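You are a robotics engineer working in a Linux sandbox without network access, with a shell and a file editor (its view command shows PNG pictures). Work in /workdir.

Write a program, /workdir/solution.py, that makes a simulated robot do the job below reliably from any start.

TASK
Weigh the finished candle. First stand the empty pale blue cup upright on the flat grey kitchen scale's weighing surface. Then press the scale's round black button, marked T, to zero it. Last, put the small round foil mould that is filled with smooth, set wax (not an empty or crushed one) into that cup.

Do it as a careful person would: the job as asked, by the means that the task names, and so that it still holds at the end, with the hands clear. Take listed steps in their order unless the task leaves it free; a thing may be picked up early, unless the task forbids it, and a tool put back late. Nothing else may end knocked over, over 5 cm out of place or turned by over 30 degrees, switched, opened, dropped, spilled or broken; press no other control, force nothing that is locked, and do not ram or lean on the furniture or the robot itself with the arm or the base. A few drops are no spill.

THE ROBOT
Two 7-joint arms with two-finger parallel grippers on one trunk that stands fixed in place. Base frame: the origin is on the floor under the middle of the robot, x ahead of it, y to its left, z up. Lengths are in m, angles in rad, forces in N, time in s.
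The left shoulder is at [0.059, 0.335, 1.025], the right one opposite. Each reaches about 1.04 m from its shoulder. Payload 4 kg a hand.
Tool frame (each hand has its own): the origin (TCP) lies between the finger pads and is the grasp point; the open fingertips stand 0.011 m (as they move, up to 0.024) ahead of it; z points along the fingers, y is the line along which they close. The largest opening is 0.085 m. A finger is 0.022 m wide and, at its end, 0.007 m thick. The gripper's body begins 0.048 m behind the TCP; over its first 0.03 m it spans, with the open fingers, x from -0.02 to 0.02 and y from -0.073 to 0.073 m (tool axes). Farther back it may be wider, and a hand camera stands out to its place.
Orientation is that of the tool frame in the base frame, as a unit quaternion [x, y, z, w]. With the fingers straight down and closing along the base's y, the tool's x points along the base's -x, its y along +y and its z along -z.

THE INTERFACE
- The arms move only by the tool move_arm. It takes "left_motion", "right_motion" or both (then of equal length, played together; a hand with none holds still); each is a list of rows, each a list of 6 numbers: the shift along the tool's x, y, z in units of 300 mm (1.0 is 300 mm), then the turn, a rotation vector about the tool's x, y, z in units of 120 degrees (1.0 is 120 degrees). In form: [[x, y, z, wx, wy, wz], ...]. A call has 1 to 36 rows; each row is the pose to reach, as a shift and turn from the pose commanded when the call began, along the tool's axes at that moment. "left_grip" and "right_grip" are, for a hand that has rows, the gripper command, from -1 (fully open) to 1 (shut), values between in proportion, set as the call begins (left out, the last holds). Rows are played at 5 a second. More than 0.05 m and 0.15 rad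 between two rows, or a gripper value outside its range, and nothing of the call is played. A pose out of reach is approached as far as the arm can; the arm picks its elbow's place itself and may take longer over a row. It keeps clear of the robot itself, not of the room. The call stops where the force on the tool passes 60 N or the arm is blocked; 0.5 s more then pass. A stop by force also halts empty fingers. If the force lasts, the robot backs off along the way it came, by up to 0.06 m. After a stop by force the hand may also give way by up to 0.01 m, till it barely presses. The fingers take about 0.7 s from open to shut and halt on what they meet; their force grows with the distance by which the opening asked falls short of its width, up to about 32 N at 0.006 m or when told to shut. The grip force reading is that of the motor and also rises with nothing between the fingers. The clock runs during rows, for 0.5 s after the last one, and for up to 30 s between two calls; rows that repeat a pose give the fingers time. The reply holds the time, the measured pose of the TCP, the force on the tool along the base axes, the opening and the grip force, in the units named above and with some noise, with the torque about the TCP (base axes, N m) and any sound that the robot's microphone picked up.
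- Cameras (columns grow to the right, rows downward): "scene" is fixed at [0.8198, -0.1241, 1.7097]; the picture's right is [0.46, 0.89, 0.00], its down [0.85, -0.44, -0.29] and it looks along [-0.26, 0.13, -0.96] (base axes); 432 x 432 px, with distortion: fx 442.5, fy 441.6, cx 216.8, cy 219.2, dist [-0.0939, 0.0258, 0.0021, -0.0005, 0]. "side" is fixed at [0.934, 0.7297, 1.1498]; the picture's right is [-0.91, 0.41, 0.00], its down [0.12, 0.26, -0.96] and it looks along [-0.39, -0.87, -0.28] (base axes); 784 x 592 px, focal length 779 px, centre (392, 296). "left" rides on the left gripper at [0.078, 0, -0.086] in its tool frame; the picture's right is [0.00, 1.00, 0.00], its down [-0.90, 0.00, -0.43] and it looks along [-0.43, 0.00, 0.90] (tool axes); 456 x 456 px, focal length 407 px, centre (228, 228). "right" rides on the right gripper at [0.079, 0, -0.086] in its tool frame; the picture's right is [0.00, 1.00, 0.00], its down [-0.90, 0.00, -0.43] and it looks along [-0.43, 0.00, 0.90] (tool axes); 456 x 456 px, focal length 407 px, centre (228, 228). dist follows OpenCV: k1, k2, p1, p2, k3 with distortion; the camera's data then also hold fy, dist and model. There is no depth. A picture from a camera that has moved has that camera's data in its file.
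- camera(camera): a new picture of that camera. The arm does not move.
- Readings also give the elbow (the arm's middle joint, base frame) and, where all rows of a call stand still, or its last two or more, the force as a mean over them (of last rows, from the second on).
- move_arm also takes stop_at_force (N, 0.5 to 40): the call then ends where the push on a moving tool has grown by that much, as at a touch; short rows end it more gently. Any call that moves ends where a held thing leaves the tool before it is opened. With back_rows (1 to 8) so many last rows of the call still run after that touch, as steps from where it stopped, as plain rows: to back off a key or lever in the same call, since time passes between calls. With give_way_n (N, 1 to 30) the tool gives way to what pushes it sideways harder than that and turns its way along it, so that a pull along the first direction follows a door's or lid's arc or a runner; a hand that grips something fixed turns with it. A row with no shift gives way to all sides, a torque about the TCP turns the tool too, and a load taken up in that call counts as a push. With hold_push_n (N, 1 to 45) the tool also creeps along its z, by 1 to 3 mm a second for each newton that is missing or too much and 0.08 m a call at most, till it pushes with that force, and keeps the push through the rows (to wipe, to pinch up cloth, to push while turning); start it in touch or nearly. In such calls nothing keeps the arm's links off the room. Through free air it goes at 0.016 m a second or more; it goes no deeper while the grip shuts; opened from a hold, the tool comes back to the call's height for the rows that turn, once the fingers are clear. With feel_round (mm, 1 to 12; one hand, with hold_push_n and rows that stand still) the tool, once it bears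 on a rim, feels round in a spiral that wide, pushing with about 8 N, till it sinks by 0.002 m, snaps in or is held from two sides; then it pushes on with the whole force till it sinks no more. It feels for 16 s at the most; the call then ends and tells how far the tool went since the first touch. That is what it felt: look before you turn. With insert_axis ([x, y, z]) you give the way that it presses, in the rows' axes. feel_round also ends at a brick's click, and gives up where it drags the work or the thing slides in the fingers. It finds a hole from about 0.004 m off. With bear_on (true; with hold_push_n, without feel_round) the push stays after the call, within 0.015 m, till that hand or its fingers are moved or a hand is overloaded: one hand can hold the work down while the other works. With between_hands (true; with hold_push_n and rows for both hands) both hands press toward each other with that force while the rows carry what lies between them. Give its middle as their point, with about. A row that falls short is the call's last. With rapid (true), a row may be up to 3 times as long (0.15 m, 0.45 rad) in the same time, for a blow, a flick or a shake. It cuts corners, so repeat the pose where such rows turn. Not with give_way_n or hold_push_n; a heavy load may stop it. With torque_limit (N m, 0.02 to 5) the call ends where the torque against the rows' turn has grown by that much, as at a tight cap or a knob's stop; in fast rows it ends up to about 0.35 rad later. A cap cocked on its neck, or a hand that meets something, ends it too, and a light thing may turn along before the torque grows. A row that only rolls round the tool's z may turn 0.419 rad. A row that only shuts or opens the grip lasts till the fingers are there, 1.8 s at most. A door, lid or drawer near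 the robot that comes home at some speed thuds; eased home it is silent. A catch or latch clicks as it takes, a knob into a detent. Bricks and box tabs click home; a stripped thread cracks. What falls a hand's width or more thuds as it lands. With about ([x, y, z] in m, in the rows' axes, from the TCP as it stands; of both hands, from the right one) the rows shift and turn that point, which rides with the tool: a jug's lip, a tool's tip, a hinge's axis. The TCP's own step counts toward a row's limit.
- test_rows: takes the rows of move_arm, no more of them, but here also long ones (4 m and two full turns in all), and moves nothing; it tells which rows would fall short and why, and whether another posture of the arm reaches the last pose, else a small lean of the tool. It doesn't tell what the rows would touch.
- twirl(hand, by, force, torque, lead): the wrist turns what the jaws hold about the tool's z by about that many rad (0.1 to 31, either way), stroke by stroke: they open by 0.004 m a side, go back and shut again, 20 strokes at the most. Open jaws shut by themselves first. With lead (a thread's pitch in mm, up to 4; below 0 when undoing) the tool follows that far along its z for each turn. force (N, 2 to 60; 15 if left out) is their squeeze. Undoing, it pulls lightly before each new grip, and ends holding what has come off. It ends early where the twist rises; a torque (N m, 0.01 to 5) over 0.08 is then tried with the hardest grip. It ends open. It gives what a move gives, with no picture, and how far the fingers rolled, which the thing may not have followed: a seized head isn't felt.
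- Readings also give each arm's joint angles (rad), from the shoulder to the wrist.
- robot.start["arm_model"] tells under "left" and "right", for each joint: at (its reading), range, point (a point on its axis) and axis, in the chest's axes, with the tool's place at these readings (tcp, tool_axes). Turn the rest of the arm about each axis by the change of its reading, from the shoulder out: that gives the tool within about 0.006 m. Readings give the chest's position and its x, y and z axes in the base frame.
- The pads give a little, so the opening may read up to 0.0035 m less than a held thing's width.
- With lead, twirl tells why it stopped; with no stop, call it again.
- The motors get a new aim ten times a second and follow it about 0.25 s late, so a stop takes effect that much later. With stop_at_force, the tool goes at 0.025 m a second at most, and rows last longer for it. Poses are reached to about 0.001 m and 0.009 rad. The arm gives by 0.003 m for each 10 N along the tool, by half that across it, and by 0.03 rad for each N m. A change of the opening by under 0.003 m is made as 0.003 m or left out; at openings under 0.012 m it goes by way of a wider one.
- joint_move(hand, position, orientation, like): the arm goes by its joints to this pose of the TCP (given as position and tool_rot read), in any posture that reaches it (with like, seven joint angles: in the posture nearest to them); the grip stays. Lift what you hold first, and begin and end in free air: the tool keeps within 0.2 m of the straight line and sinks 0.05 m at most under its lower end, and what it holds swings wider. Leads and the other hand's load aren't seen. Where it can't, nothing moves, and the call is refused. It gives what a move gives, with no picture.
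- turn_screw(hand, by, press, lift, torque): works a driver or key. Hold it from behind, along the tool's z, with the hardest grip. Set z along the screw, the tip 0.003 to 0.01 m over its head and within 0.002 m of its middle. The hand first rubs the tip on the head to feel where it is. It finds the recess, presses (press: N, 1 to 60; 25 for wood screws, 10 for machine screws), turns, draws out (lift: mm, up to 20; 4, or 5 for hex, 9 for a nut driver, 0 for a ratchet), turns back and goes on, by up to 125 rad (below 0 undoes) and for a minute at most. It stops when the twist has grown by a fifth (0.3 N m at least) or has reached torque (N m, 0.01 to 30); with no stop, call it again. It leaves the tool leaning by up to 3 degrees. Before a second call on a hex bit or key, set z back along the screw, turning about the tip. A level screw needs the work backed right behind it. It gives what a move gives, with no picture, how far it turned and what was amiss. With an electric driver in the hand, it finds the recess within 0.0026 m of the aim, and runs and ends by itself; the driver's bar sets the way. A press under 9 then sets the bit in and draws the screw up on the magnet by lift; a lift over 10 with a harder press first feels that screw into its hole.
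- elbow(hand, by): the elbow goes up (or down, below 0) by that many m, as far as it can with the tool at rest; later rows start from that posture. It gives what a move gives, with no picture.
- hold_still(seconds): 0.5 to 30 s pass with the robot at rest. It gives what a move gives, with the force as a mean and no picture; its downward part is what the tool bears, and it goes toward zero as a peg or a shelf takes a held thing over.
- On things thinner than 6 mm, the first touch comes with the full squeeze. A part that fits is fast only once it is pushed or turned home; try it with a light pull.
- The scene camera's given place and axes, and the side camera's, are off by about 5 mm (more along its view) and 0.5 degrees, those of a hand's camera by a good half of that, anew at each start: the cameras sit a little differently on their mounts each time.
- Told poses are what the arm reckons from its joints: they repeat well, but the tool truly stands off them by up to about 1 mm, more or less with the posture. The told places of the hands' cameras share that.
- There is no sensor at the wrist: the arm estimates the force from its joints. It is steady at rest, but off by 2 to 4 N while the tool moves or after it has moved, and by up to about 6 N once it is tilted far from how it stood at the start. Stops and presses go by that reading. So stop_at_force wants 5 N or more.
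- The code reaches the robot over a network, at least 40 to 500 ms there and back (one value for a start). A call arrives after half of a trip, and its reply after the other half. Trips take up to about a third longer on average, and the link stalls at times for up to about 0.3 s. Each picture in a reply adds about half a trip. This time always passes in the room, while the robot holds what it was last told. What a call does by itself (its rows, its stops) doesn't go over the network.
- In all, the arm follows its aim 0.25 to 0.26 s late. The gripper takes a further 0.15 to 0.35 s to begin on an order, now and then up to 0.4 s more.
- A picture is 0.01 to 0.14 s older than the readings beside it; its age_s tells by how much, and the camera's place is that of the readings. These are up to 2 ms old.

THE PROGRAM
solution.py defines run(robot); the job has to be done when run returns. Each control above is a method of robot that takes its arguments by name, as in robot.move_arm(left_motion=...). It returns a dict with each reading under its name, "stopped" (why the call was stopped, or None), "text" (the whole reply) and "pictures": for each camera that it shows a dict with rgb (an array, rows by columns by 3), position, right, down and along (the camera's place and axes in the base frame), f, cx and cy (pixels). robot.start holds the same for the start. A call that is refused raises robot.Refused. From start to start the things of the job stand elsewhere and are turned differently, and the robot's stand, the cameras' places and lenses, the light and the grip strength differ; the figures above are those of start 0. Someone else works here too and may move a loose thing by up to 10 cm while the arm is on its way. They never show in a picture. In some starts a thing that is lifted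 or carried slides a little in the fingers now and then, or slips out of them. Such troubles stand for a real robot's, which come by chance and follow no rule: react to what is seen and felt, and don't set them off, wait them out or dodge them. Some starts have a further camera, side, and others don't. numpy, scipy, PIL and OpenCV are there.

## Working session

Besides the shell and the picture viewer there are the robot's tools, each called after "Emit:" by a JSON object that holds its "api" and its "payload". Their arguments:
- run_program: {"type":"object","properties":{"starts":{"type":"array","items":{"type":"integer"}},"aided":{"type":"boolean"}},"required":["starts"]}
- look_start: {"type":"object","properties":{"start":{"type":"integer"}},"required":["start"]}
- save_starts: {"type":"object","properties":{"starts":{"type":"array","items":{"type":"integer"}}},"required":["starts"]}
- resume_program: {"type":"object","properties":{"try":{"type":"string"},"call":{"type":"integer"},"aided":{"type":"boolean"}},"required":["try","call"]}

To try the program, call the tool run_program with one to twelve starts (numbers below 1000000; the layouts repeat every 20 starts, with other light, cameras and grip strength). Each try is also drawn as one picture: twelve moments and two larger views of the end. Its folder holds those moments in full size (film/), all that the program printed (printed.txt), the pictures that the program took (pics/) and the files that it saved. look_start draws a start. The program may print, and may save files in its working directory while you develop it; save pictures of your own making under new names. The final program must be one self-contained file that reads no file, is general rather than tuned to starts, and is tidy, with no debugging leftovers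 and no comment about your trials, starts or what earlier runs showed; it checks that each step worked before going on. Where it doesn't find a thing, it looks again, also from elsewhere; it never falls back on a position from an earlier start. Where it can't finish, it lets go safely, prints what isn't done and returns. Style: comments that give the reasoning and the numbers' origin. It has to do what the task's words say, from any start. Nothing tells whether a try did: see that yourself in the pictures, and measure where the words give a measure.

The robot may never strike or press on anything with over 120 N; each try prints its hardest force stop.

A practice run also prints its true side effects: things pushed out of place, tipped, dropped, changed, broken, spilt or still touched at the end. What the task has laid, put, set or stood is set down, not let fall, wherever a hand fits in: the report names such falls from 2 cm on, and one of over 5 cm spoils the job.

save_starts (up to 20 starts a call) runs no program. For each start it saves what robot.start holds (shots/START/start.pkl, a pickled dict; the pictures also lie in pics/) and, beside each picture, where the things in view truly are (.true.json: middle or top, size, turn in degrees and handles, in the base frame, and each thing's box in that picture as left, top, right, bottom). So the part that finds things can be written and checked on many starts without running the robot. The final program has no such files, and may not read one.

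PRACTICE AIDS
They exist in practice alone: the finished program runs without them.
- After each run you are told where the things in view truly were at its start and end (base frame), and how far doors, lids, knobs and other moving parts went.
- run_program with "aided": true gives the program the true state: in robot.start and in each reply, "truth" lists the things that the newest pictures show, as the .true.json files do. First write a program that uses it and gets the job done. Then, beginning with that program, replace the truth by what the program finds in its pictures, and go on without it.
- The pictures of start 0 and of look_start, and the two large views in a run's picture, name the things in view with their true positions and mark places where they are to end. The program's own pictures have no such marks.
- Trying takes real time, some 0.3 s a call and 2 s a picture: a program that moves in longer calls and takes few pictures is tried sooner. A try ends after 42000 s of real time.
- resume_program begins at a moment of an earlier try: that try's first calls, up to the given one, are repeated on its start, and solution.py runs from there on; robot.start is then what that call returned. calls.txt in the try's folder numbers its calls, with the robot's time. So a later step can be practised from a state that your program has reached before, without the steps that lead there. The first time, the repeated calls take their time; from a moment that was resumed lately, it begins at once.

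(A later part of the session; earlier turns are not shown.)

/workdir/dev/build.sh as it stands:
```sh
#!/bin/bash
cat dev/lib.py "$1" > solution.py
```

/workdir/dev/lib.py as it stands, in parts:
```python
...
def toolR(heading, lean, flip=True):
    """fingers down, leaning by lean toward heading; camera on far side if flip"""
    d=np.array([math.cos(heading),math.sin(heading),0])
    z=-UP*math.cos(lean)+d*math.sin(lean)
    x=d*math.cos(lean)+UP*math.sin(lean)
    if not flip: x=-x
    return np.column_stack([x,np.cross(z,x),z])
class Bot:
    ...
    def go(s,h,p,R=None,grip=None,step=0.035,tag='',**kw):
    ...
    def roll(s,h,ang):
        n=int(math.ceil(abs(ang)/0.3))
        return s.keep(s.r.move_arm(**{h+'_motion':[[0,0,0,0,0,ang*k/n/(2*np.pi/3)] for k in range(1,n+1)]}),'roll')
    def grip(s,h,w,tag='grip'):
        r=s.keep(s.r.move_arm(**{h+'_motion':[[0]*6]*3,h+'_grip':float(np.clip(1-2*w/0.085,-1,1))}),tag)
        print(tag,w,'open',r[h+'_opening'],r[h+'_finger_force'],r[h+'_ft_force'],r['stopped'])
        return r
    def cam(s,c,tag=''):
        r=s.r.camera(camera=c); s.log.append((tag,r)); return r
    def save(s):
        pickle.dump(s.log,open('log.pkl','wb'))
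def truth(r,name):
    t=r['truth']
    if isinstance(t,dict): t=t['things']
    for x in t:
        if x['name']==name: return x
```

View /workdir/runs/002_start0/film.png

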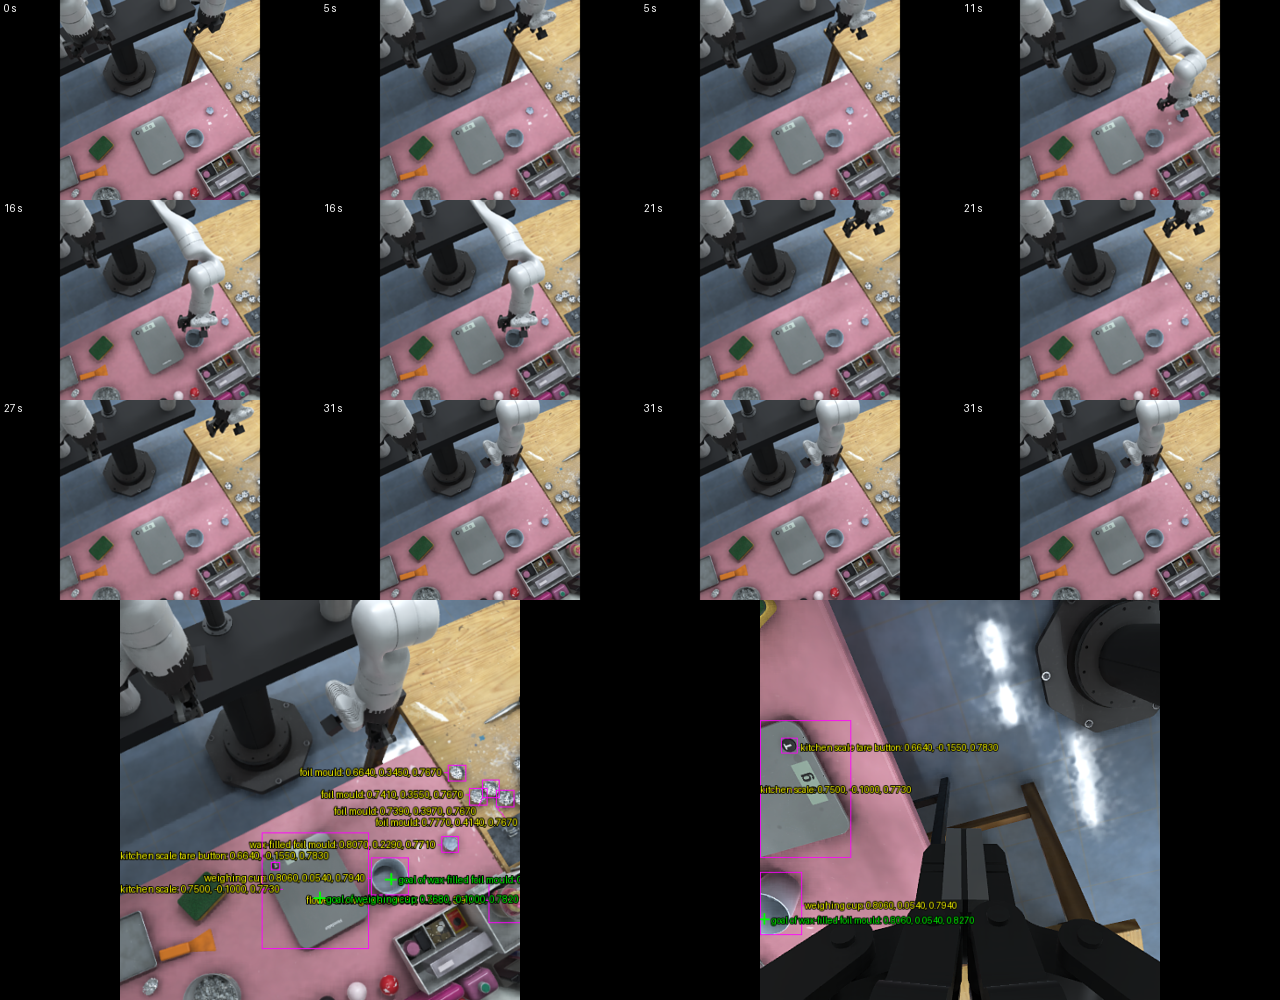

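```bash
cd /workdir; cat > dev/sheet.py <<'E'
import sys,cv2,numpy as np,glob,os
def sheet(files,out,cols=4,size=456):
    ims=[]
    for f in files:
        im=cv2.imread(f) if isinstance(f,str) else f
        s=size/max(im.shape[:2]); im=cv2.resize(im,None,fx=s,fy=s,interpolation=cv2.INTER_AREA if s<1 else cv2.INTER_CUBIC)
        c=np.zeros((size,size,3),np.uint8); c[:im.shape[0],:im.shape[1]]=im[:size,:size]
        if isinstance(f,str): cv2.putText(c,os.path.basename(f)[:-4],(3,14),0,0.5,(0,255,255),1)
        ims.append(c)
    while len(ims)%cols: ims.append(ims[0]*0)
    cv2.imwrite(out,np.vstack([np.hstack(ims[i:i+cols]) for i in range(0,len(ims),cols)]))
if __name__=='__main__':
    sheet(sys.argv[3:],'dev/z.png',int(sys.argv[1]),int(sys.argv[2]))
E
python3 dev/sheet.py 3 456 runs/002_start0/pics/0{04,06,08,10,14,16}_left.png
```

```text
(no output)
```

View /workdir/dev/z.png

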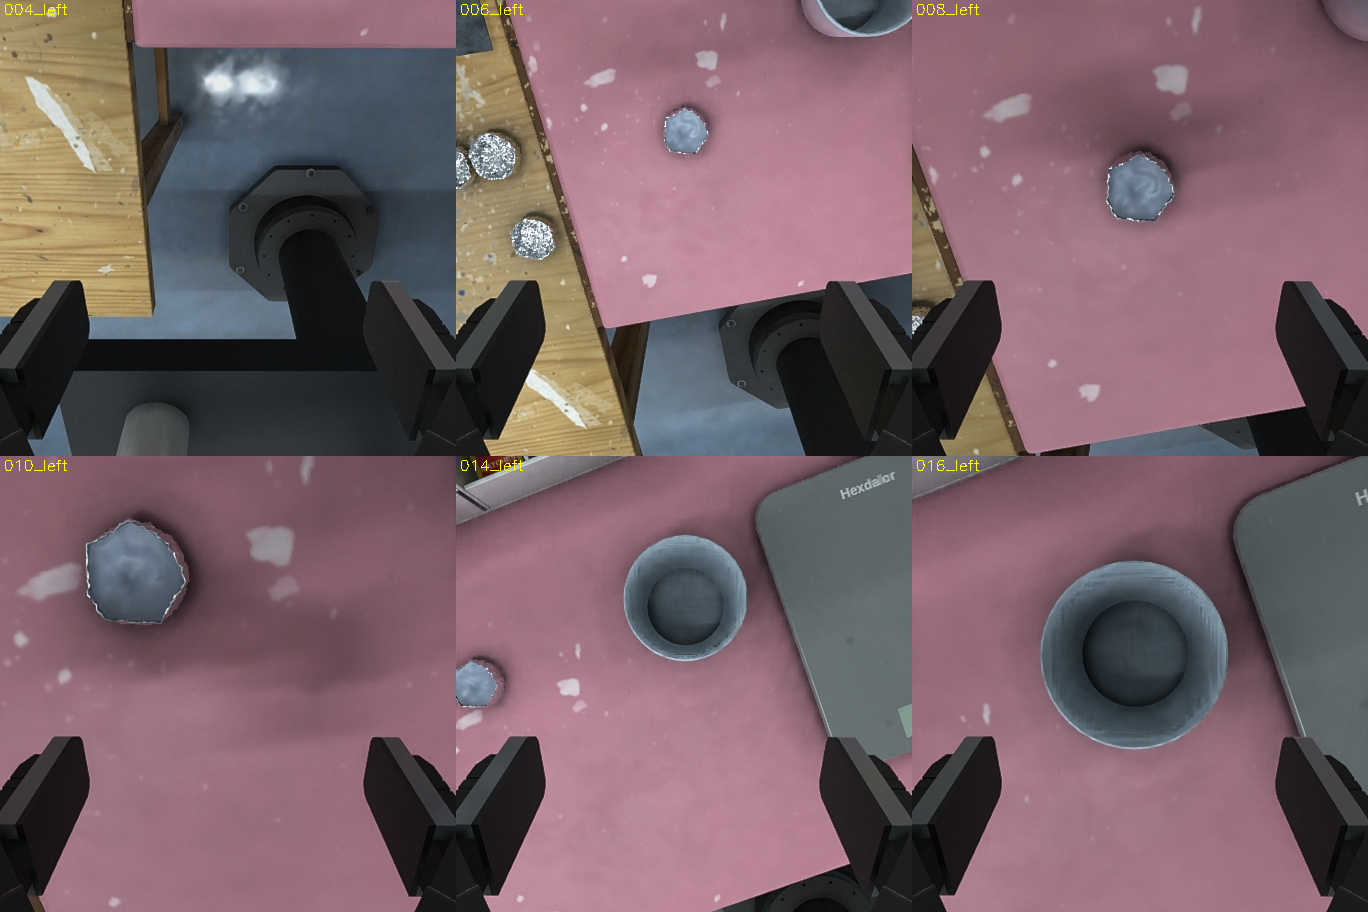

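```bash
cd /workdir; cat > dev/e2.py <<'E'
def run(robot):
    b=Bot(robot)
    b.roll('left',-np.pi); 
    r=b.roll('right',np.pi); print(r['text'])
    def hd(h,p): 
        return math.atan2(p[1]-(0.335 if h=='left' else -0.335),p[0]-0.06)
    def cupat():
        return np.array(truth(b.cam('left'),'weighing cup')['centre'])
    cup=np.array(truth(robot.start,'weighing cup')['centre'])
    R=toolR(hd('left',cup),0.0)
    b.go('left',cup+[0,0,0.15],R,tag='over')
    b.go('left',cup+[0,0,0.07],R,tag='over')
    robot.hold_still(seconds=2)
    for w in (0.0,0.039,0.043,0.047,0.052):
        cup=cupat(); print('cup',cup)
        R=toolR(hd('left',cup),0.0)
        b.grip('left',w)
        b.go('left',cup+[0,0,0.07],R,tag='over')
        b.go('left',cup+[0,0,0.06],R,tag='over')
        r=b.go('left',cup+[0,0,-0.02],R,tag='probe %g'%w,step=0.005,stop_at_force=6)
        print(r['text']) if w==0.039 else None
        b.cam('left'); b.cam('side')
        print('cup',cupat())
        b.go('left',cup+[0,0,0.07],R,tag='over')
    # table height with closed and with 39 mm fingers
    for w in (0.0,0.039,0.085):
        b.grip('left',w)
        b.go('left',[0.63,0.02,0.87],R,tag='over')
        b.go('left',[0.63,0.02,0.80],R,tag='over')
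        b.go('left',[0.63,0.02,0.76],R,tag='table %g'%w,step=0.004,stop_at_force=6)
        b.go('left',[0.63,0.02,0.87],R,tag='over')
    b.grip('left',0.039)
    b.go('left',[0.55,0.16,1.0],toolR(np.pi/2,0,flip=True),tag='profile')
    # right camera looking toward +y
    b.go('right',[0.55,-0.05,1.05],toolR(np.pi/2,0,flip=True),tag='r')
    b.go('right',[0.55,0.06,0.96],toolR(np.pi/2,1.75,flip=True),tag='r')
    b.cam('right'); b.cam('side')
    b.save()
E
dev/build.sh dev/e2.py
```

```text
(no output)
```

Emit:
{"api": "run_program", "payload": {"starts": [4], "aided": true}}

```text
start 4: the program ran to its end; ended at 103 s after 71 calls; force stops 0; side effects: weigh cup tipped; weigh cup was dropped, not set down; picture: runs/003_start4/film.png
truly, at the start (base frame, m): weighing cup middle [0.627, 0.127, 0.794], turned 1.0 degrees; kitchen scale pan top [0.768, -0.1, 0.782], turned -90.0 degrees; kitchen scale tare button middle [0.664, -0.155, 0.783], slid to -0.0 (shut 0.0, open 0.002); wax-filled foil mould middle [0.717, 0.182, 0.771], turned 155.0 degrees; sponge middle [0.65, -0.33, 0.78]; kitchen scale middle [0.75, -0.1, 0.773], turned -90.0 degrees; plastic wax scraper middle [0.735, -0.411, 0.771], turned 80.0 degrees; foil mould middle [0.664, 0.345, 0.767], turned 58.0 degrees
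truly, at the end (base frame, m): 
truly, parts that move: kitchen scale tare button slides from 0 (shut) to 2 (open) mm: -0 at the start, -0 to -0 on the way, -0 at the end; upper organiser drawer slides from 0 (shut) to 85 (open) mm: 0 at the start, 0 to 0 on the way, 0 at the end
4]
over left -> [0.626 0.131 1.029] got [0.6255, 0.1314, 1.0291] F [0.5, -1.9, -0.6] open 0.0428 0.0 stop None t 66.4 []
grip 0.0 open 0.0 30.1 [0.7, -1.9, -0.4] None
over left -> [0.63 0.02 0.87] got [0.63, 0.0192, 0.8701] F [0.0, -0.2, 0.7] open 0.0 30.4 stop None t 70.5 []
over left -> [0.63 0.02 0.8 ] got [0.6293, 0.0205, 0.7991] F [0.3, 0.2, 0.2] open 0.0 30.2 stop None t 71.9 []
table 0 left -> [0.63 0.02 0.76] got [0.6299, 0.0196, 0.7873] F [0.5, -0.9, 1.4] open 0.0 30.3 stop stopped in row 6 (left hand): the force on the tool changed by as much as was asked; the commanded pose now lies on the row's line, as far along as the tool got t 73.7 []
over left -> [0.63 0.02 0.87] got [0.6301, 0.0202, 0.8702] F [-0.6, -0.3, -0.1] open 0.0 30.6 stop None t 75.0 []
grip 0.039 open 0.0388 0.1 [-0.7, -0.2, -0.5] None
over left -> [0.63 0.02 0.87] got [0.63, 0.0196, 0.8702] F [-0.3, 0.0, -0.5] open 0.0388 0.1 stop None t 77.6 []
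over left -> [0.63 0.02 0.8 ] got [0.6295, 0.02, 0.7992] F [0.4, 0.3, 0.4] open 0.0388 0.1 stop None t 78.8 []
table 0.039 left -> [0.63 0.02 0.76] got [0.6301, 0.0198, 0.7861] F [-0.6, 0.4, 0.5] open 0.0388 0.3 stop stopped in row 6 (left hand): the force on the tool changed by as much as was asked; the commanded pose now lies on the row's line, as far along as the tool got t 80.8 []
over left -> [0.63 0.02 0.87] got [0.63, 0.0199, 0.8706] F [1.7, 0.3, 0.1] open 0.0388 0.0 stop None t 82.0 []
grip 0.085 open 0.0852 0.0 [0.5, -0.4, 0.3] None
over left -> [0.63 0.02 0.87] got [0.6298, 0.0202, 0.8696] F [0.3, -0.4, 0.1] open 0.0852 0.1 stop None t 84.8 []
over left -> [0.63 0.02 0.8 ] got [0.63, 0.0188, 0.8] F [0.4, -1.7, -1.4] open 0.0852 0.0 stop None t 85.8 []
table 0.085 left -> [0.63 0.02 0.76] got [0.6298, 0.0202, 0.7741] F [1.2, 0.1, -0.8] open 0.0852 0.2 stop stopped in row 10 (left hand): the force on the tool changed by as much as was asked; the commanded pose now lies on the row's line, as far along as the tool got t 88.4 []
over left -> [0.63 0.02 0.87] got [0.6302, 0.0197, 0.8702] F [1.3, -1.8, -0.2] open 0.0852 0.2 stop None t 89.6 []
grip 0.039 open 0.0388 0.1 [1.2, -1.5, 0.5] None
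profile left -> [0.55 0.16 1.  ] got [0.5501, 0.1601, 0.9996] F [-0.5, -1.9, 0.8] open 0.0388 0.0 stop None t 95.2 []
r right -> [ 0.55 -0.05  1.05] got [0.5496, -0.0503, 1.0496] F [-0.8, 0.2, -0.3] open 0.0852 0.1 stop None t 98.6 []
r right -> [0.55 0.06 0.96] got [0.5503, 0.0602, 0.9604] F [-0.1, 0.7, -3.5] open 0.0852 0.0 stop None t 102.4 []
```

```bash
cd /workdir; cut -c1-260 runs/003_start4/printed.txt | head -90; ls runs/003_start4/pics | grep png | tr '\n' ' '
```

```text
clock: 6.7
left_position: [0.42, 0.1856, 1.1013]
left_tool_rot: [1.0, -0.002, 0.0, -0.002]
left_ft_force: [1.6, 0.8, -0.2]
left_wrist_torque: [-0.16, 0.29, -0.11]
left_opening: 0.0852
left_finger_force: 0.0
left_joint angles: [1.372, 0.429, 1.504, 1.51, -0.424, 1.597, 0.117]
left_elbow: [0.1068, 0.155, 1.4051]
right_position: [0.5122, -0.1798, 1.0447]
right_tool_rot: [1.0, -0.002, 0.0, 0.001]
right_ft_force: [-0.6, -0.2, -0.8]
right_wrist_torque: [0.04, -0.07, 0.0]
right_opening: 0.0852
right_finger_force: 0.1
right_joint angles: [0.85, 0.494, 0.88, 1.365, -0.375, 1.456, 0.007]
right_elbow: [0.1999, -0.182, 1.3931]
right joints allow a turn about the tool's z of: [3.665, -3.316]
chest position: [0.0, 0.0001, 1.0249]
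chest axes: [[1.0, 0.0, 0.0], [0.0, 1.0, 0.0], [0.0, 0.0, 1.0]]
over left -> [0.627 0.127 0.944] got [0.6275, 0.1272, 0.9434] F [-0.8, 0.6, 3.0] open 0.0852 0.1 stop None t 8.9 []
over left -> [0.627 0.127 0.864] got [0.6272, 0.1266, 0.8642] F [0.6, 0.5, -0.8] open 0.0852 0.1 stop None t 10.2 []
cup [0.627 0.127 0.794]
grip 0.0 open 0.0 30.2 [0.5, 0.3, -1.0] None
over left -> [0.627 0.127 0.864] got [0.627, 0.1266, 0.8643] F [0.6, 0.4, -0.8] open 0.0 31.3 stop None t 16.2 []
over left -> [0.627 0.127 0.854] got [0.6267, 0.1279, 0.854] F [1.4, -0.4, 0.0] open 0.0 30.9 stop None t 17.0 []
probe 0 left -> [0.627 0.127 0.774] got [0.6285, 0.1267, 0.7959] F [1.5, -0.5, 1.1] open 0.0 27.9 stop stopped in row 15 (left hand): the force on the tool changed by as much as was asked; the commanded pose now lies on the row's line, as far along as the tool
cup [0.628 0.127 0.794]
over left -> [0.627 0.127 0.864] got [0.6264, 0.1276, 0.8637] F [0.1, -0.5, -0.3] open 0.0 30.8 stop None t 22.1 []
cup [0.628 0.127 0.794]
grip 0.039 open 0.0388 0.1 [0.5, -0.3, -0.3] None
over left -> [0.628 0.127 0.864] got [0.6283, 0.1273, 0.8633] F [1.6, -0.2, -0.2] open 0.0388 0.1 stop None t 24.9 []
over left -> [0.628 0.127 0.854] got [0.6276, 0.1265, 0.8546] F [1.9, 0.4, -0.3] open 0.0388 0.1 stop None t 25.7 []
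probe 0.039 left -> [0.628 0.127 0.774] got [0.6283, 0.1274, 0.813] F [0.7, -1.2, 1.2] open 0.0384 0.0 stop stopped in row 11 (left hand): the force on the tool changed by as much as was asked; the commanded pose now lies on the row's line, as far along as the
clock: 28.6
left_position: [0.6283, 0.1274, 0.813]
left_tool_rot: [0.984, -0.177, -0.001, 0.001]
left_ft_force: [0.7, -1.2, 1.2]
left_wrist_torque: [0.13, 0.13, -0.01]
left_opening: 0.0384
left_finger_force: 0.0
left_joint angles: [0.766, 1.075, 0.976, 1.216, -0.867, 1.271, 0.539]
left_elbow: [0.3339, 0.0779, 1.2199]
right_position: [0.5127, -0.1802, 1.0453]
right_tool_rot: [1.0, 0.0, 0.0, 0.001]
right_ft_force: [-0.6, 0.0, -0.3]
right_wrist_torque: [0.1, -0.06, -0.05]
right_opening: 0.0852
right_finger_force: 0.1
right_joint angles: [0.846, 0.494, 0.876, 1.363, -0.374, 1.456, 0.012]
right_elbow: [0.2011, -0.1832, 1.3931]
left joints allow a turn about the tool's z of: [3.491, -3.665]
chest position: [0.0, 0.0001, 1.0249]
chest axes: [[1.0, 0.0, 0.0], [0.0, 1.0, 0.0], [0.0, 0.0, 1.0]]
stopped in row 11 (left hand): the force on the tool changed by as much as was asked; the commanded pose now lies on the row's line, as far along as the tool got
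cup [0.628 0.128 0.798]
over left -> [0.628 0.127 0.864] got [0.627, 0.1269, 0.8649] F [1.3, 1.0, -1.2] open 0.0384 0.0 stop None t 30.1 []
cup [0.627 0.128 0.849]
grip 0.043 open 0.0428 0.1 [1.4, 0.8, -1.1] None
over left -> [0.627 0.128 0.919] got [0.6273, 0.128, 0.9188] F [1.2, 0.0, -0.2] open 0.0428 0.2 stop None t 32.7 []
over left -> [0.627 0.128 0.909] got [0.6276, 0.1277, 0.9089] F [1.2, 0.5, 1.2] open 0.0428 0.1 stop None t 33.5 []
probe 0.043 left -> [0.627 0.128 0.829] got [0.6264, 0.1285, 0.8286] F [-0.2, -1.3, -0.1] open 0.0428 0.0 stop None t 37.3 []
cup [0.626 0.129 0.814]
over left -> [0.627 0.128 0.919] got [0.627, 0.1283, 0.92] F [0.2, -1.1, -0.7] open 0.0428 0.1 stop None t 39.2 []
cup [0.626 0.129 0.904]
grip 0.047 open 0.0428 0.1 [0.4, -1.0, -0.7] None
over left -> [0.626 0.129 0.974] got [0.626, 0.1283, 0.9748] F [0.3, -0.3, -0.4] open 0.0428 0.2 stop None t 46.5 []
over left -> [0.626 0.129 0.964] got [0.6263, 0.1287, 0.9636] F [0.7, -0.2, 1.4] open 0.0428 0.0 stop None t 47.3 []
probe 0.047 left -> [0.626 0.129 0.884] got [0.6256, 0.129, 0.8835] F [0.7, 0.2, -0.3] open 0.0428 0.0 stop None t 51.1 []
cup [0.625 0.13  0.868]
over left -> [0.626 0.129 0.974] got [0.6263, 0.1298, 0.9746] F [0.5, 1.5, 0.8] open 0.0428 0.1 stop None t 52.8 []
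cup [0.626 0.131 0.959]
grip 0.052 open 0.0428 0.0 [0.7, 1.3, 1.3] None
over left -> [0.626 0.131 1.029] got [0.6257, 0.1315, 1.0294] F [0.9, -0.2, 0.3] open 0.0428 0.0 stop None t 60.0 []
over left -> [0.626 0.131 1.019] got [0.6258, 0.1301, 1.0181] F [1.1, -0.5, 2.5] open 0.0428 0.1 stop None t 60.8 []
probe 0.052 left -> [0.626 0.131 0.939] got [0.6267, 0.131, 0.9393] F [0.9, -0.3, 0.9] open 0.0428 0.1 stop None t 64.6 []
cup [0.626 0.132 0.924]
over left -> [0.626 0.131 1.029] got [0.6255, 0.1314, 1.0291] F [0.5, -1.9, -0.6] open 0.0428 0.0 stop None t 66.4 []
grip 0.0 open 0.0 30.1 [0.7, -1.9, -0.4] None
over left -> [0.63 0.02 0.87] got [0.63, 0.0192, 0.8701] F [0.0, -0.2, 0.7] open 0.0 30.4 stop None t 70.5 []
over left -> [0.63 0.02 0.8 ] got [0.6293, 0.0205, 0.7991] F [0.3, 0.2, 0.2] open 0.0 30.2 stop None t 71.9 []
table 0 left -> [0.63 0.02 0.76] got [0.6299, 0.0196, 0.7873] F [0.5, -0.9, 1.4] open 0.0 30.3 stop stopped in row 6 (left hand): the force on the tool changed by as much as was asked; the commanded pose now lies on the row's line, as far along as the tool got
over left -> [0.63 0.02 0.87] got [0.6301, 0.0202, 0.8702] F [-0.6, -0.3, -0.1] open 0.0 30.6 stop None t 75.0 []
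grip 0.039 open 0.0388 0.1 [-0.7, -0.2, -0.5] None
over left -> [0.63 0.02 0.87] got [0.63, 0.0196, 0.8702] F [-0.3, 0.0, -0.5] open 0.0388 0.1 stop None t 77.6 []
over left -> [0.63 0.02 0.8 ] got [0.6295, 0.02, 0.7992] F [0.4, 0.3, 0.4] open 0.0388 0.1 stop None t 78.8 []
table 0.039 left -> [0.63 0.02 0.76] got [0.6301, 0.0198, 0.7861] F [-0.6, 0.4, 0.5] open 0.0388 0.3 stop stopped in row 6 (left hand): the force on the tool changed by as much as was asked; the commanded pose now lies on the row's line, as far along as the to
over left -> [0.63 0.02 0.87] got [0.63, 0.0199, 0.8706] F [1.7, 0.3, 0.1] open 0.0388 0.0 stop None t 82.0 []
grip 0.085 open 0.0852 0.0 [0.5, -0.4, 0.3] None
over left -> [0.63 0.02 0.87] got [0.6298, 0.0202, 0.8696] F [0.3, -0.4, 0.1] open 0.0852 0.1 stop None t 84.8 []
000_left.png 000_right.png 000_scene.png 000_side.png 008_left.png 014_left.png 015_side.png 016_left.png 018_left.png 024_left.png 025_side.png 026_left.png 028_left.png 035_left.png 036_side.png 037_left.png 039_left.png 046_left.png 047_side.png 048_left.png 050_left.png 057_left.png 058_side.png 059_left.png 086_right.png 087_side.png 
```

View /workdir/runs/003_start4/film.png

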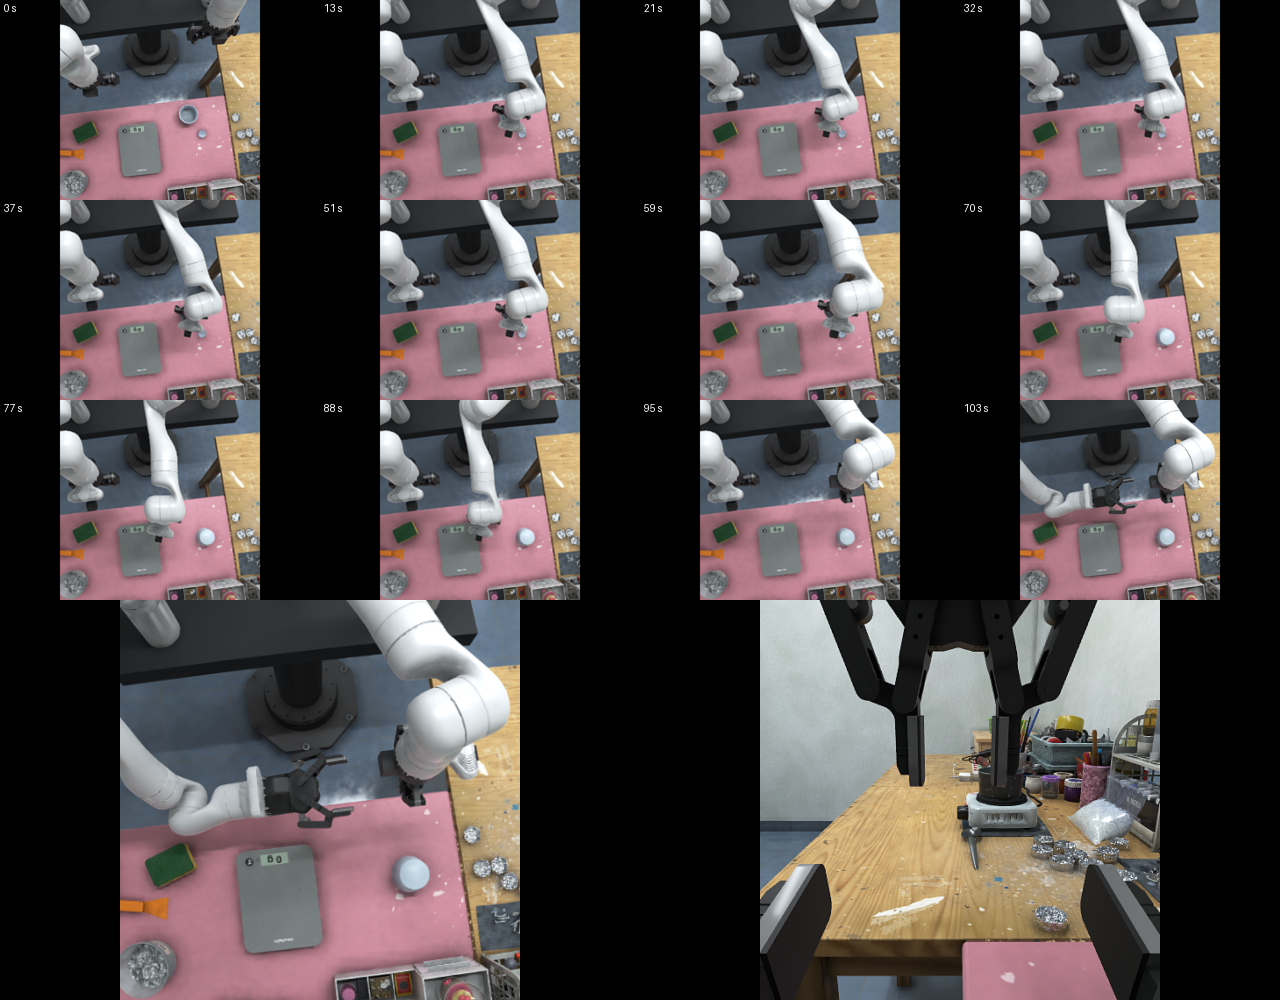

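```bash
cd /workdir; cat > dev/prof.py <<'E'
import pickle,numpy as np,cv2
from scipy.spatial.transform import Rotation as Rot
log=pickle.load(open('runs/003_start4/log.pkl','rb'))
last=[r for t,r in log if 'left_position' in r][-1]
pic=[r for t,r in log if 'right' in r.get('pictures',{})][-1]['pictures']['right']
p=np.array(last['left_position']);R=Rot.from_quat(last['left_tool_rot']).as_matrix()
s=0.0002
ys=np.arange(-0.07,0.07,s); zs=np.arange(-0.06,0.035,s)
Y,Z=np.meshgrid(ys,zs)
P=p+Y[...,None]*R[:,1]+Z[...,None]*R[:,2]+(-0.011)*R[:,0]
d=P-pic['position']; u=pic['f']*(d@pic['right'])/(d@pic['along'])+pic['cx']; v=pic['f']*(d@pic['down'])/(d@pic['along'])+pic['cy']
im=(255*(pic['rgb'][:,:,::-1]/255.)**0.5).astype('uint8')
o=cv2.remap(im,u.astype('f4')-.5,v.astype('f4')-.5,cv2.INTER_CUBIC)
o=cv2.resize(o,None,fx=2,fy=2)
for y in np.arange(-0.06,0.061,0.01):
    x=int((y+0.07)/s*2); cv2.line(o,(x,0),(x,o.shape[0]),(0,255,0),1); cv2.putText(o,'%d'%round(y*1000),(x+2,12),0,0.5,(0,255,255))
for z in np.arange(-0.05,0.031,0.01):
    x=int((z+0.06)/s*2); cv2.line(o,(0,x),(o.shape[1],x),(0,255,0),1); cv2.putText(o,'%d'%round(z*1000),(2,x-2),0,0.5,(0,255,255))
cv2.imwrite('dev/z.png',o)
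E
python3 dev/prof.py; python3 - <<'E'
import sys; sys.path.insert(0,'/workdir/dev')
from sheet import sheet
d='/workdir/runs/003_start4/pics/'
sheet([d+x for x in ['008_left.png','014_left.png','024_left.png','035_left.png','015_side.png','025_side.png']],'/workdir/dev/z2.png',3,456)
E
```

```text
(no output)
```

View /workdir/dev/z.png

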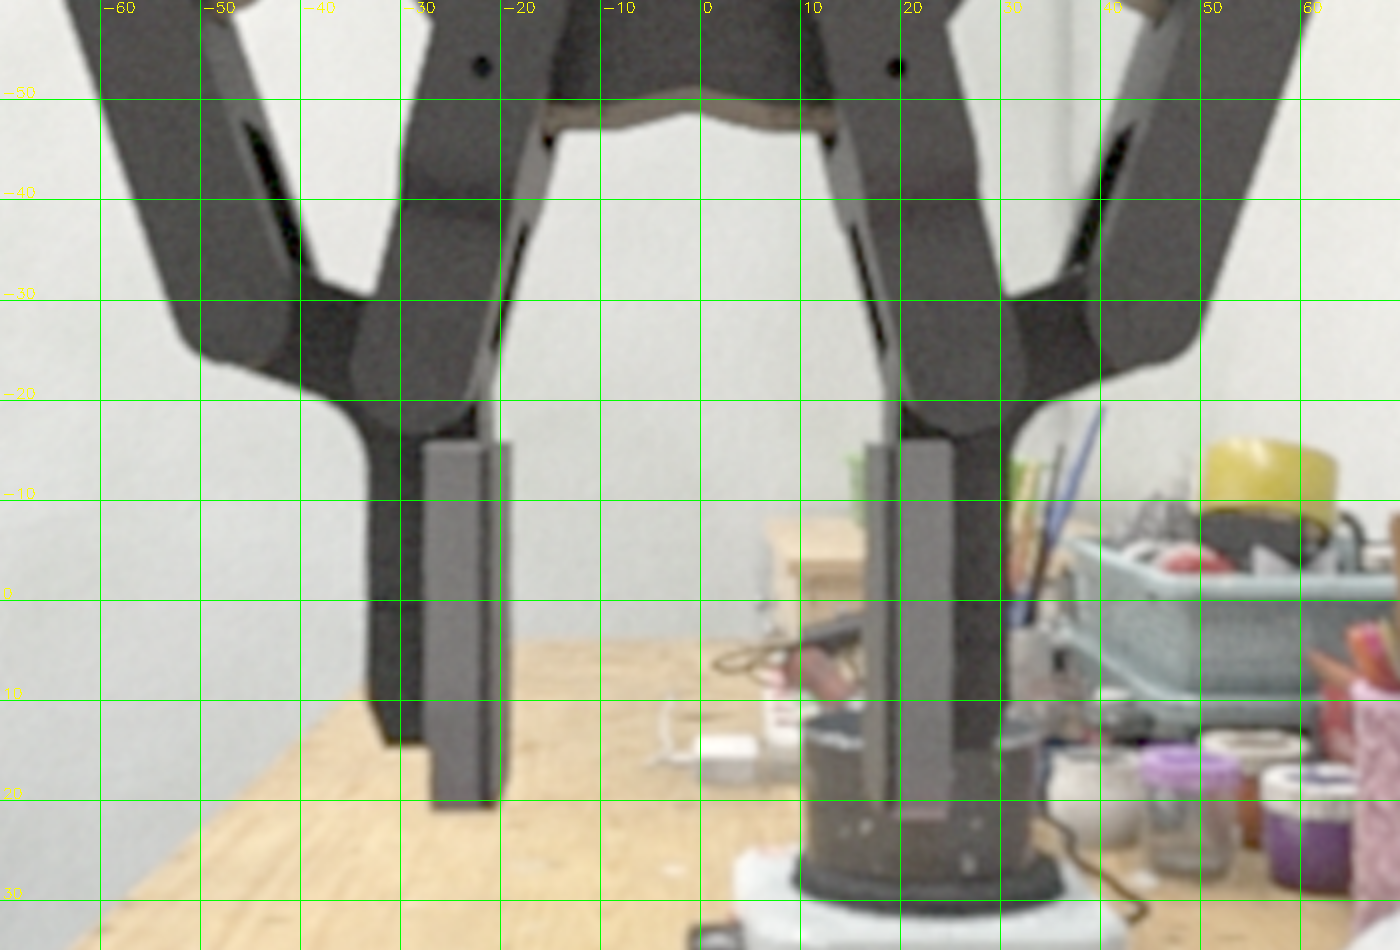

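View /workdir/dev/z2.png

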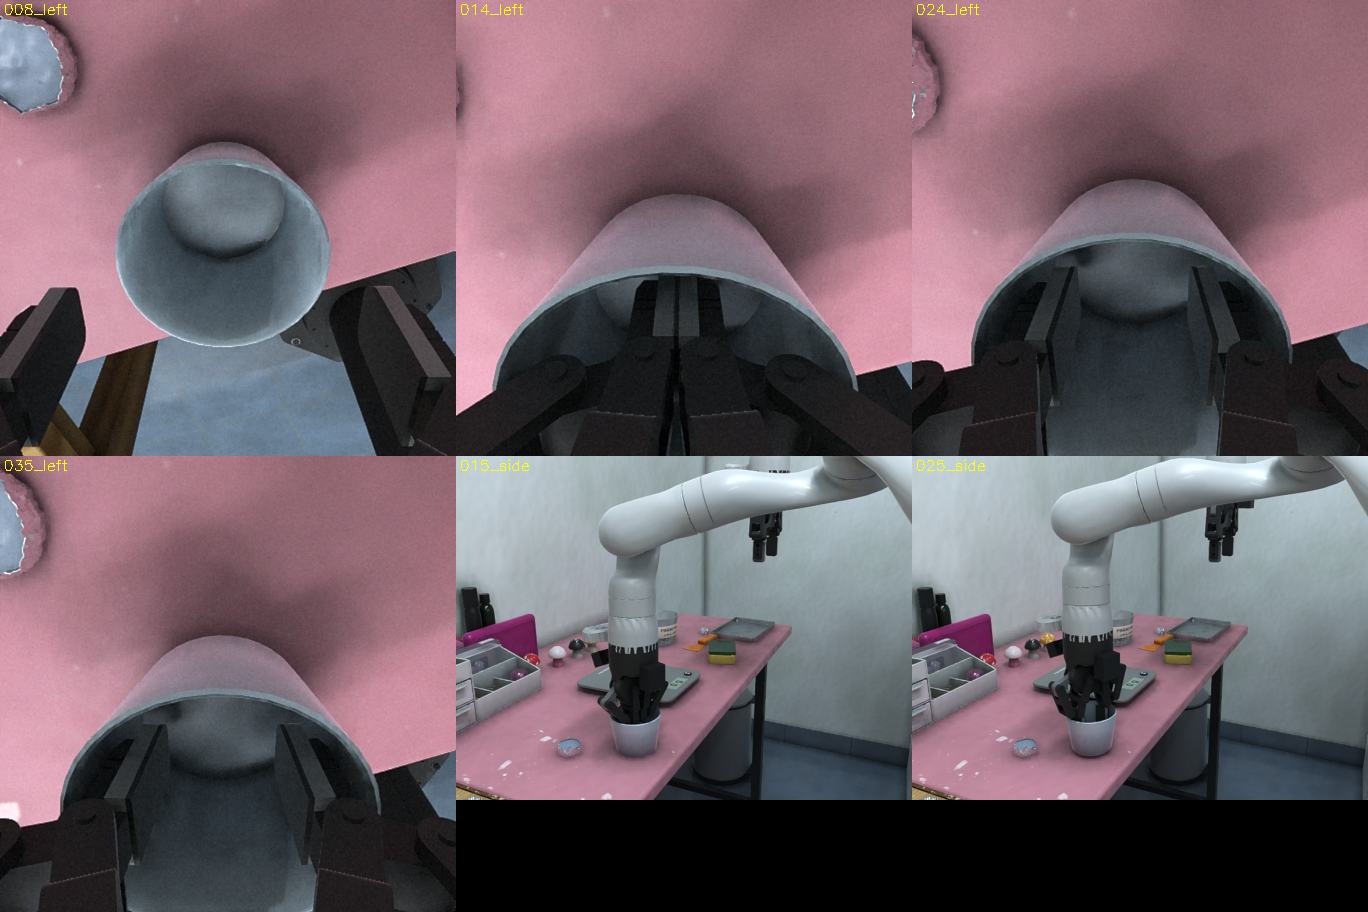

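```bash
cd /workdir; cat >> dev/lib.py <<'E'
SH={'left':np.array([0.06,0.335,1.025]),'right':np.array([0.06,-0.335,1.025])}
def hd(h,p): return math.atan2(p[1]-SH[h][1],p[0]-SH[h][0])
def lean_for(h,p,reach=0.72):
    for l in np.arange(0,0.8,0.01):
        if np.linalg.norm(np.array(p)-0.3095*toolR(hd(h,p),l)[:,2]-SH[h])<reach: return l
    return 0.8
def tip(w): return 0.011-0.044+math.sqrt(0.0575**2-(0.037-(0.0851-w)/2)**2)
def T(r,n):
    t=truth(r,n)
    return None if t is None else np.array(t.get('centre',t.get('top')))
def show(r,*ns):
    for n in ns:
        t=truth(r,n); print('   ',n,t and (t.get('centre'),t.get('tilt'),t.get('foot_top_z'),t.get('now')))
CUP='weighing cup';MO='wax-filled foil mould';PAN='kitchen scale pan';BT='kitchen scale tare button'
E
cat > dev/e3.py <<'E'
def run(robot):
    b=Bot(robot); h='left'
    s=robot.start
    cup,m,pan,bt=T(s,CUP),T(s,MO),T(s,PAN),T(s,BT)
    b.go('right',[0.35,-0.45,1.1],tag='park')
    b.roll('left',-np.pi)
    def look(c='left'):
        r=b.cam(c); show(r,CUP,MO); return r
    l=lean_for(h,pan+[0,0,0.06]); print('lean',l)
    R=toolR(hd(h,pan),0.45)
    b.go(h,pan+[-0.018,0,0]-R[:,2]*0.25,R,tag='scale'); look()
    R=toolR(hd(h,cup),l); g=cup+[0,0,0.03]+R[:,2]*0.010
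    b.go(h,g-R[:,2]*0.2,R,tag='cup'); look()
    b.go(h,g-R[:,2]*0.06,R,tag='cup'); cup=T(look(),CUP)
    g=cup+[0,0,0.03]+R[:,2]*0.010
    b.go(h,g-R[:,2]*0.04,R,tag='cup')
    b.go(h,g,R,tag='cup',step=0.01); look()
    b.grip(h,0.076); look()
    b.go(h,g+[0,0,0.035],R,tag='lift',step=0.01); look(); b.cam('side')
    R=toolR(hd(h,pan),l); g=pan+[0,0,0.06]+R[:,2]*0.010
    b.go(h,g+[0,0,0.017],R,tag='carry',step=0.02); look()
    r=b.go(h,g+[0,0,-0.006],R,tag='down',step=0.002,stop_at_force=5); print(r['text']); look()
    b.grip(h,0.085); look()
    b.go(h,g-R[:,2]*0.06,R,tag='off',step=0.015); look()
    R=toolR(hd(h,pan),0.45)
    b.go(h,pan+[-0.018,0,0]-R[:,2]*0.25,R,tag='scale'); look(); b.cam('scene')
    lb=lean_for(h,bt+[0,0,0.03]); R=toolR(hd(h,bt),lb); print('lean',lb)
    g=bt+[0,0,0.002]-R@[-0.011 if lb>0.05 else 0,0,tip(0)]
    b.go(h,g-R[:,2]*0.08,R,tag='button'); look()
    b.grip(h,0.0)
    b.go(h,g+[0,0,0.01],R,tag='button'); look()
    r=b.go(h,g+[0,0,-0.012],R,tag='press',step=0.001,stop_at_force=8); print(r['text']); show(r,BT)
    r=b.go(h,g-R[:,2]*0.08,R,tag='button'); print(r['text'])
    b.grip(h,0.085); look()
    b.go(h,g-R[:,2]*0.08+[0,0,0.06]+[-0.03,0.03,0],R,tag='button'); look()
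    # mould
    R=toolR(hd(h,m),l); 
    b.go(h,m-R[:,2]*0.2,R,tag='mould'); look()
    b.go(h,m-R[:,2]*0.08,R,tag='mould'); m=T(look(),MO)
    b.grip(h,0.06)
    g=m+[0,0,0.001]-R[:,2]*tip(0.039)
    b.go(h,g+[0,0,0.02],R,tag='mould')
    b.go(h,g,R,tag='mould',step=0.005); look()
    for w in (0.042,0.039,0.036): b.grip(h,w)
    look()
    b.go(h,g+[0,0,0.035],R,tag='lift',step=0.01); look(); b.cam('side')
    b.go(h,g+[0,0,0.09],R,tag='lift',step=0.02)
    cup=T(b.cam('scene'),CUP)
    R=toolR(hd(h,cup),l)
    g=cup+[0,0,0.03-0.018]-R[:,2]*0.011
    b.go(h,g-R[:,2]*0.05,R,tag='over',step=0.02); look()
    b.go(h,g-R[:,2]*0.02,R,tag='over',step=0.01); look()
    b.go(h,g,R,tag='in',step=0.004,stop_at_force=5); look(); b.cam('side')
    r=b.grip(h,0.042); print(r['text']); look()
    b.grip(h,0.03); look()
    b.go(h,g-R[:,2]*0.08,R,tag='out',step=0.01); look()
    R=toolR(hd(h,pan),0.45)
    b.go(h,pan+[-0.018,0,0]-R[:,2]*0.25,R,tag='scale',grip=-1); look(); b.cam('scene')
    b.save()
E
dev/build.sh dev/e3.py
```

```text
(no output)
```

Emit:
{"api": "run_program", "payload": {"starts": [4], "aided": true}}

```text
start 4: the program ran to its end; ended at 81 s after 71 calls; force stops 0; side effects: none; picture: runs/004_start4/film.png
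truly, at the start (base frame, m): weighing cup middle [0.627, 0.127, 0.794], turned 1.0 degrees; kitchen scale pan top [0.768, -0.1, 0.782], turned -90.0 degrees; kitchen scale tare button middle [0.664, -0.155, 0.783], slid to -0.0 (shut 0.0, open 0.002); wax-filled foil mould middle [0.717, 0.182, 0.771], turned 155.0 degrees; sponge middle [0.65, -0.33, 0.78]; kitchen scale middle [0.75, -0.1, 0.773], turned -90.0 degrees; plastic wax scraper middle [0.735, -0.411, 0.771], turned 80.0 degrees; foil mould middle [0.664, 0.345, 0.767], turned 58.0 degrees
truly, at the end (base frame, m): weighing cup middle [0.61, 0.045, 0.794], turned 3.0 degrees; kitchen scale pan top [0.768, -0.1, 0.782], turned -90.0 degrees; kitchen scale tare button middle [0.664, -0.155, 0.783], slid to -0.0 (shut 0.0, open 0.002); wax-filled foil mould middle [0.612, 0.043, 0.775], turned -146.0 degrees; kitchen scale middle [0.75, -0.1, 0.773], turned -90.0 degrees; sponge middle [0.65, -0.33, 0.78]; pink lip balm pot middle [0.963, 0.025, 0.786], turned -90.0 degrees; small ink pad middle [0.962, 0.055, 0.777], turned -90.0 degrees; pink toadstool figurine middle [0.985, -0.122, 0.787], turned -50.0 degrees; paper clip box middle [0.962, 0.094, 0.778], turned -90.0 degrees; red toadstool figurine middle [1.005, -0.055, 0.787], turned -90.0 degrees; black toadstool figurine middle [0.98, -0.19, 0.787], turned -10.0 degrees; flower snow globe middle [0.968, 0.228, 0.914], turned -90.0 degrees; matchbox middle [0.96, 0.144, 0.777], turned -90.0 degrees; clear card case middle [1.012, 0.096, 0.819], turned -90.0 degrees; yellow toadstool figurine middle [0.975, -0.245, 0.787], turned 30.0 degrees
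truly, parts that move: kitchen scale tare button slides from 0 (shut) to 2 (open) mm: -0 at the start, -0 to 1.1 on the way, -0 at the end; upper organiser drawer slides from 0 (shut) to 85 (open) mm: 0 at the start, 0 to 0 on the way, 0 at the end; lower organiser drawer slides from 0 (shut) to 85 (open) mm: 0 at the start, 0 to 0 on the way, 0 at the end
878, 0.0643, 0.8619] F [0.1, 2.7, -1.4] open 0.0384 18.5 stop None t 67.4 []
    weighing cup ([0.609, 0.053, 0.794], 0, [0.764, 0.824], None)
    wax-filled foil mould ([0.596, 0.06, 0.84], 0, [0.833, 0.847], None)
over left -> [0.5983 0.0585 0.8346] got [0.598, 0.0584, 0.835] F [0.7, 1.4, 0.7] open 0.0384 18.4 stop None t 69.5 []
    weighing cup ([0.609, 0.053, 0.794], 0, [0.764, 0.824], None)
    wax-filled foil mould ([0.606, 0.055, 0.813], 0, [0.805, 0.82], None)
in left -> [0.6052 0.055  0.8161] got [0.6052, 0.0544, 0.8156] F [1.1, 0.7, 0.5] open 0.0384 18.8 stop None t 71.5 []
    weighing cup ([0.609, 0.053, 0.794], 0, [0.764, 0.824], None)
    wax-filled foil mould ([0.613, 0.051, 0.793], 0, [0.786, 0.8], None)
grip 0.042 open 0.0388 0.1 [1.4, 0.8, 0.7] None
clock: 73.5
left_position: [0.6057, 0.0548, 0.8163]
left_tool_rot: [0.952, -0.233, 0.194, 0.047]
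left_ft_force: [1.4, 0.8, 0.7]
left_mean force: [1.34, 0.64, 0.68]
left_wrist_torque: [-0.25, 0.1, -0.13]
left_opening: 0.0388
left_finger_force: 0.1
left_joint angles: [0.929, 0.848, 0.77, 1.703, -1.141, 0.611, 0.935]
left_elbow: [0.257, 0.079, 1.2998]
right_position: [0.3501, -0.4499, 1.0996]
right_tool_rot: [0.0, 1.0, 0.0, 0.0]
right_ft_force: [-0.4, -0.2, -0.3]
right_mean force: [-0.44, -0.16, -0.38]
right_wrist_torque: [0.05, -0.02, -0.04]
right_opening: 0.0852
right_finger_force: 0.1
right_joint angles: [-1.639, 0.387, -1.696, 1.656, 0.384, 1.538, 3.06]
right_elbow: [0.0369, -0.4819, 1.417]
left joints allow a turn about the tool's z of: [4.014, -4.014]
chest position: [0.0, 0.0001, 1.0249]
chest axes: [[1.0, 0.0, 0.0], [0.0, 1.0, 0.0], [0.0, 0.0, 1.0]]
    weighing cup ([0.608, 0.054, 0.794], 0, [0.764, 0.824], None)
    wax-filled foil mould ([0.613, 0.051, 0.793], 0, [0.786, 0.8], None)
grip 0.03 open 0.0384 32.9 [1.8, 0.5, 0.4] None
    weighing cup ([0.608, 0.054, 0.794], 0, [0.764, 0.824], None)
    wax-filled foil mould ([0.614, 0.051, 0.793], 0, [0.785, 0.8], None)
out left -> [0.5775 0.0692 0.8898] got [0.5772, 0.0687, 0.8898] F [-0.4, 1.3, 0.0] open 0.0384 33.3 stop None t 78.1 []
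    weighing cup ([0.608, 0.054, 0.794], 0, [0.764, 0.824], None)
    wax-filled foil mould ([0.585, 0.065, 0.866], 0, [0.859, 0.873], None)
scale left -> [ 0.6573 -0.0431  1.0071] got [0.6579, -0.0431, 1.0067] F [0.4, 1.8, -1.1] open 0.0852 0.1 stop None t 80.3 []
    weighing cup ([0.61, 0.045, 0.794], 0, [0.764, 0.824], None)
    wax-filled foil mould ([0.612, 0.043, 0.775], 180, [0.768, 0.782], None)
```

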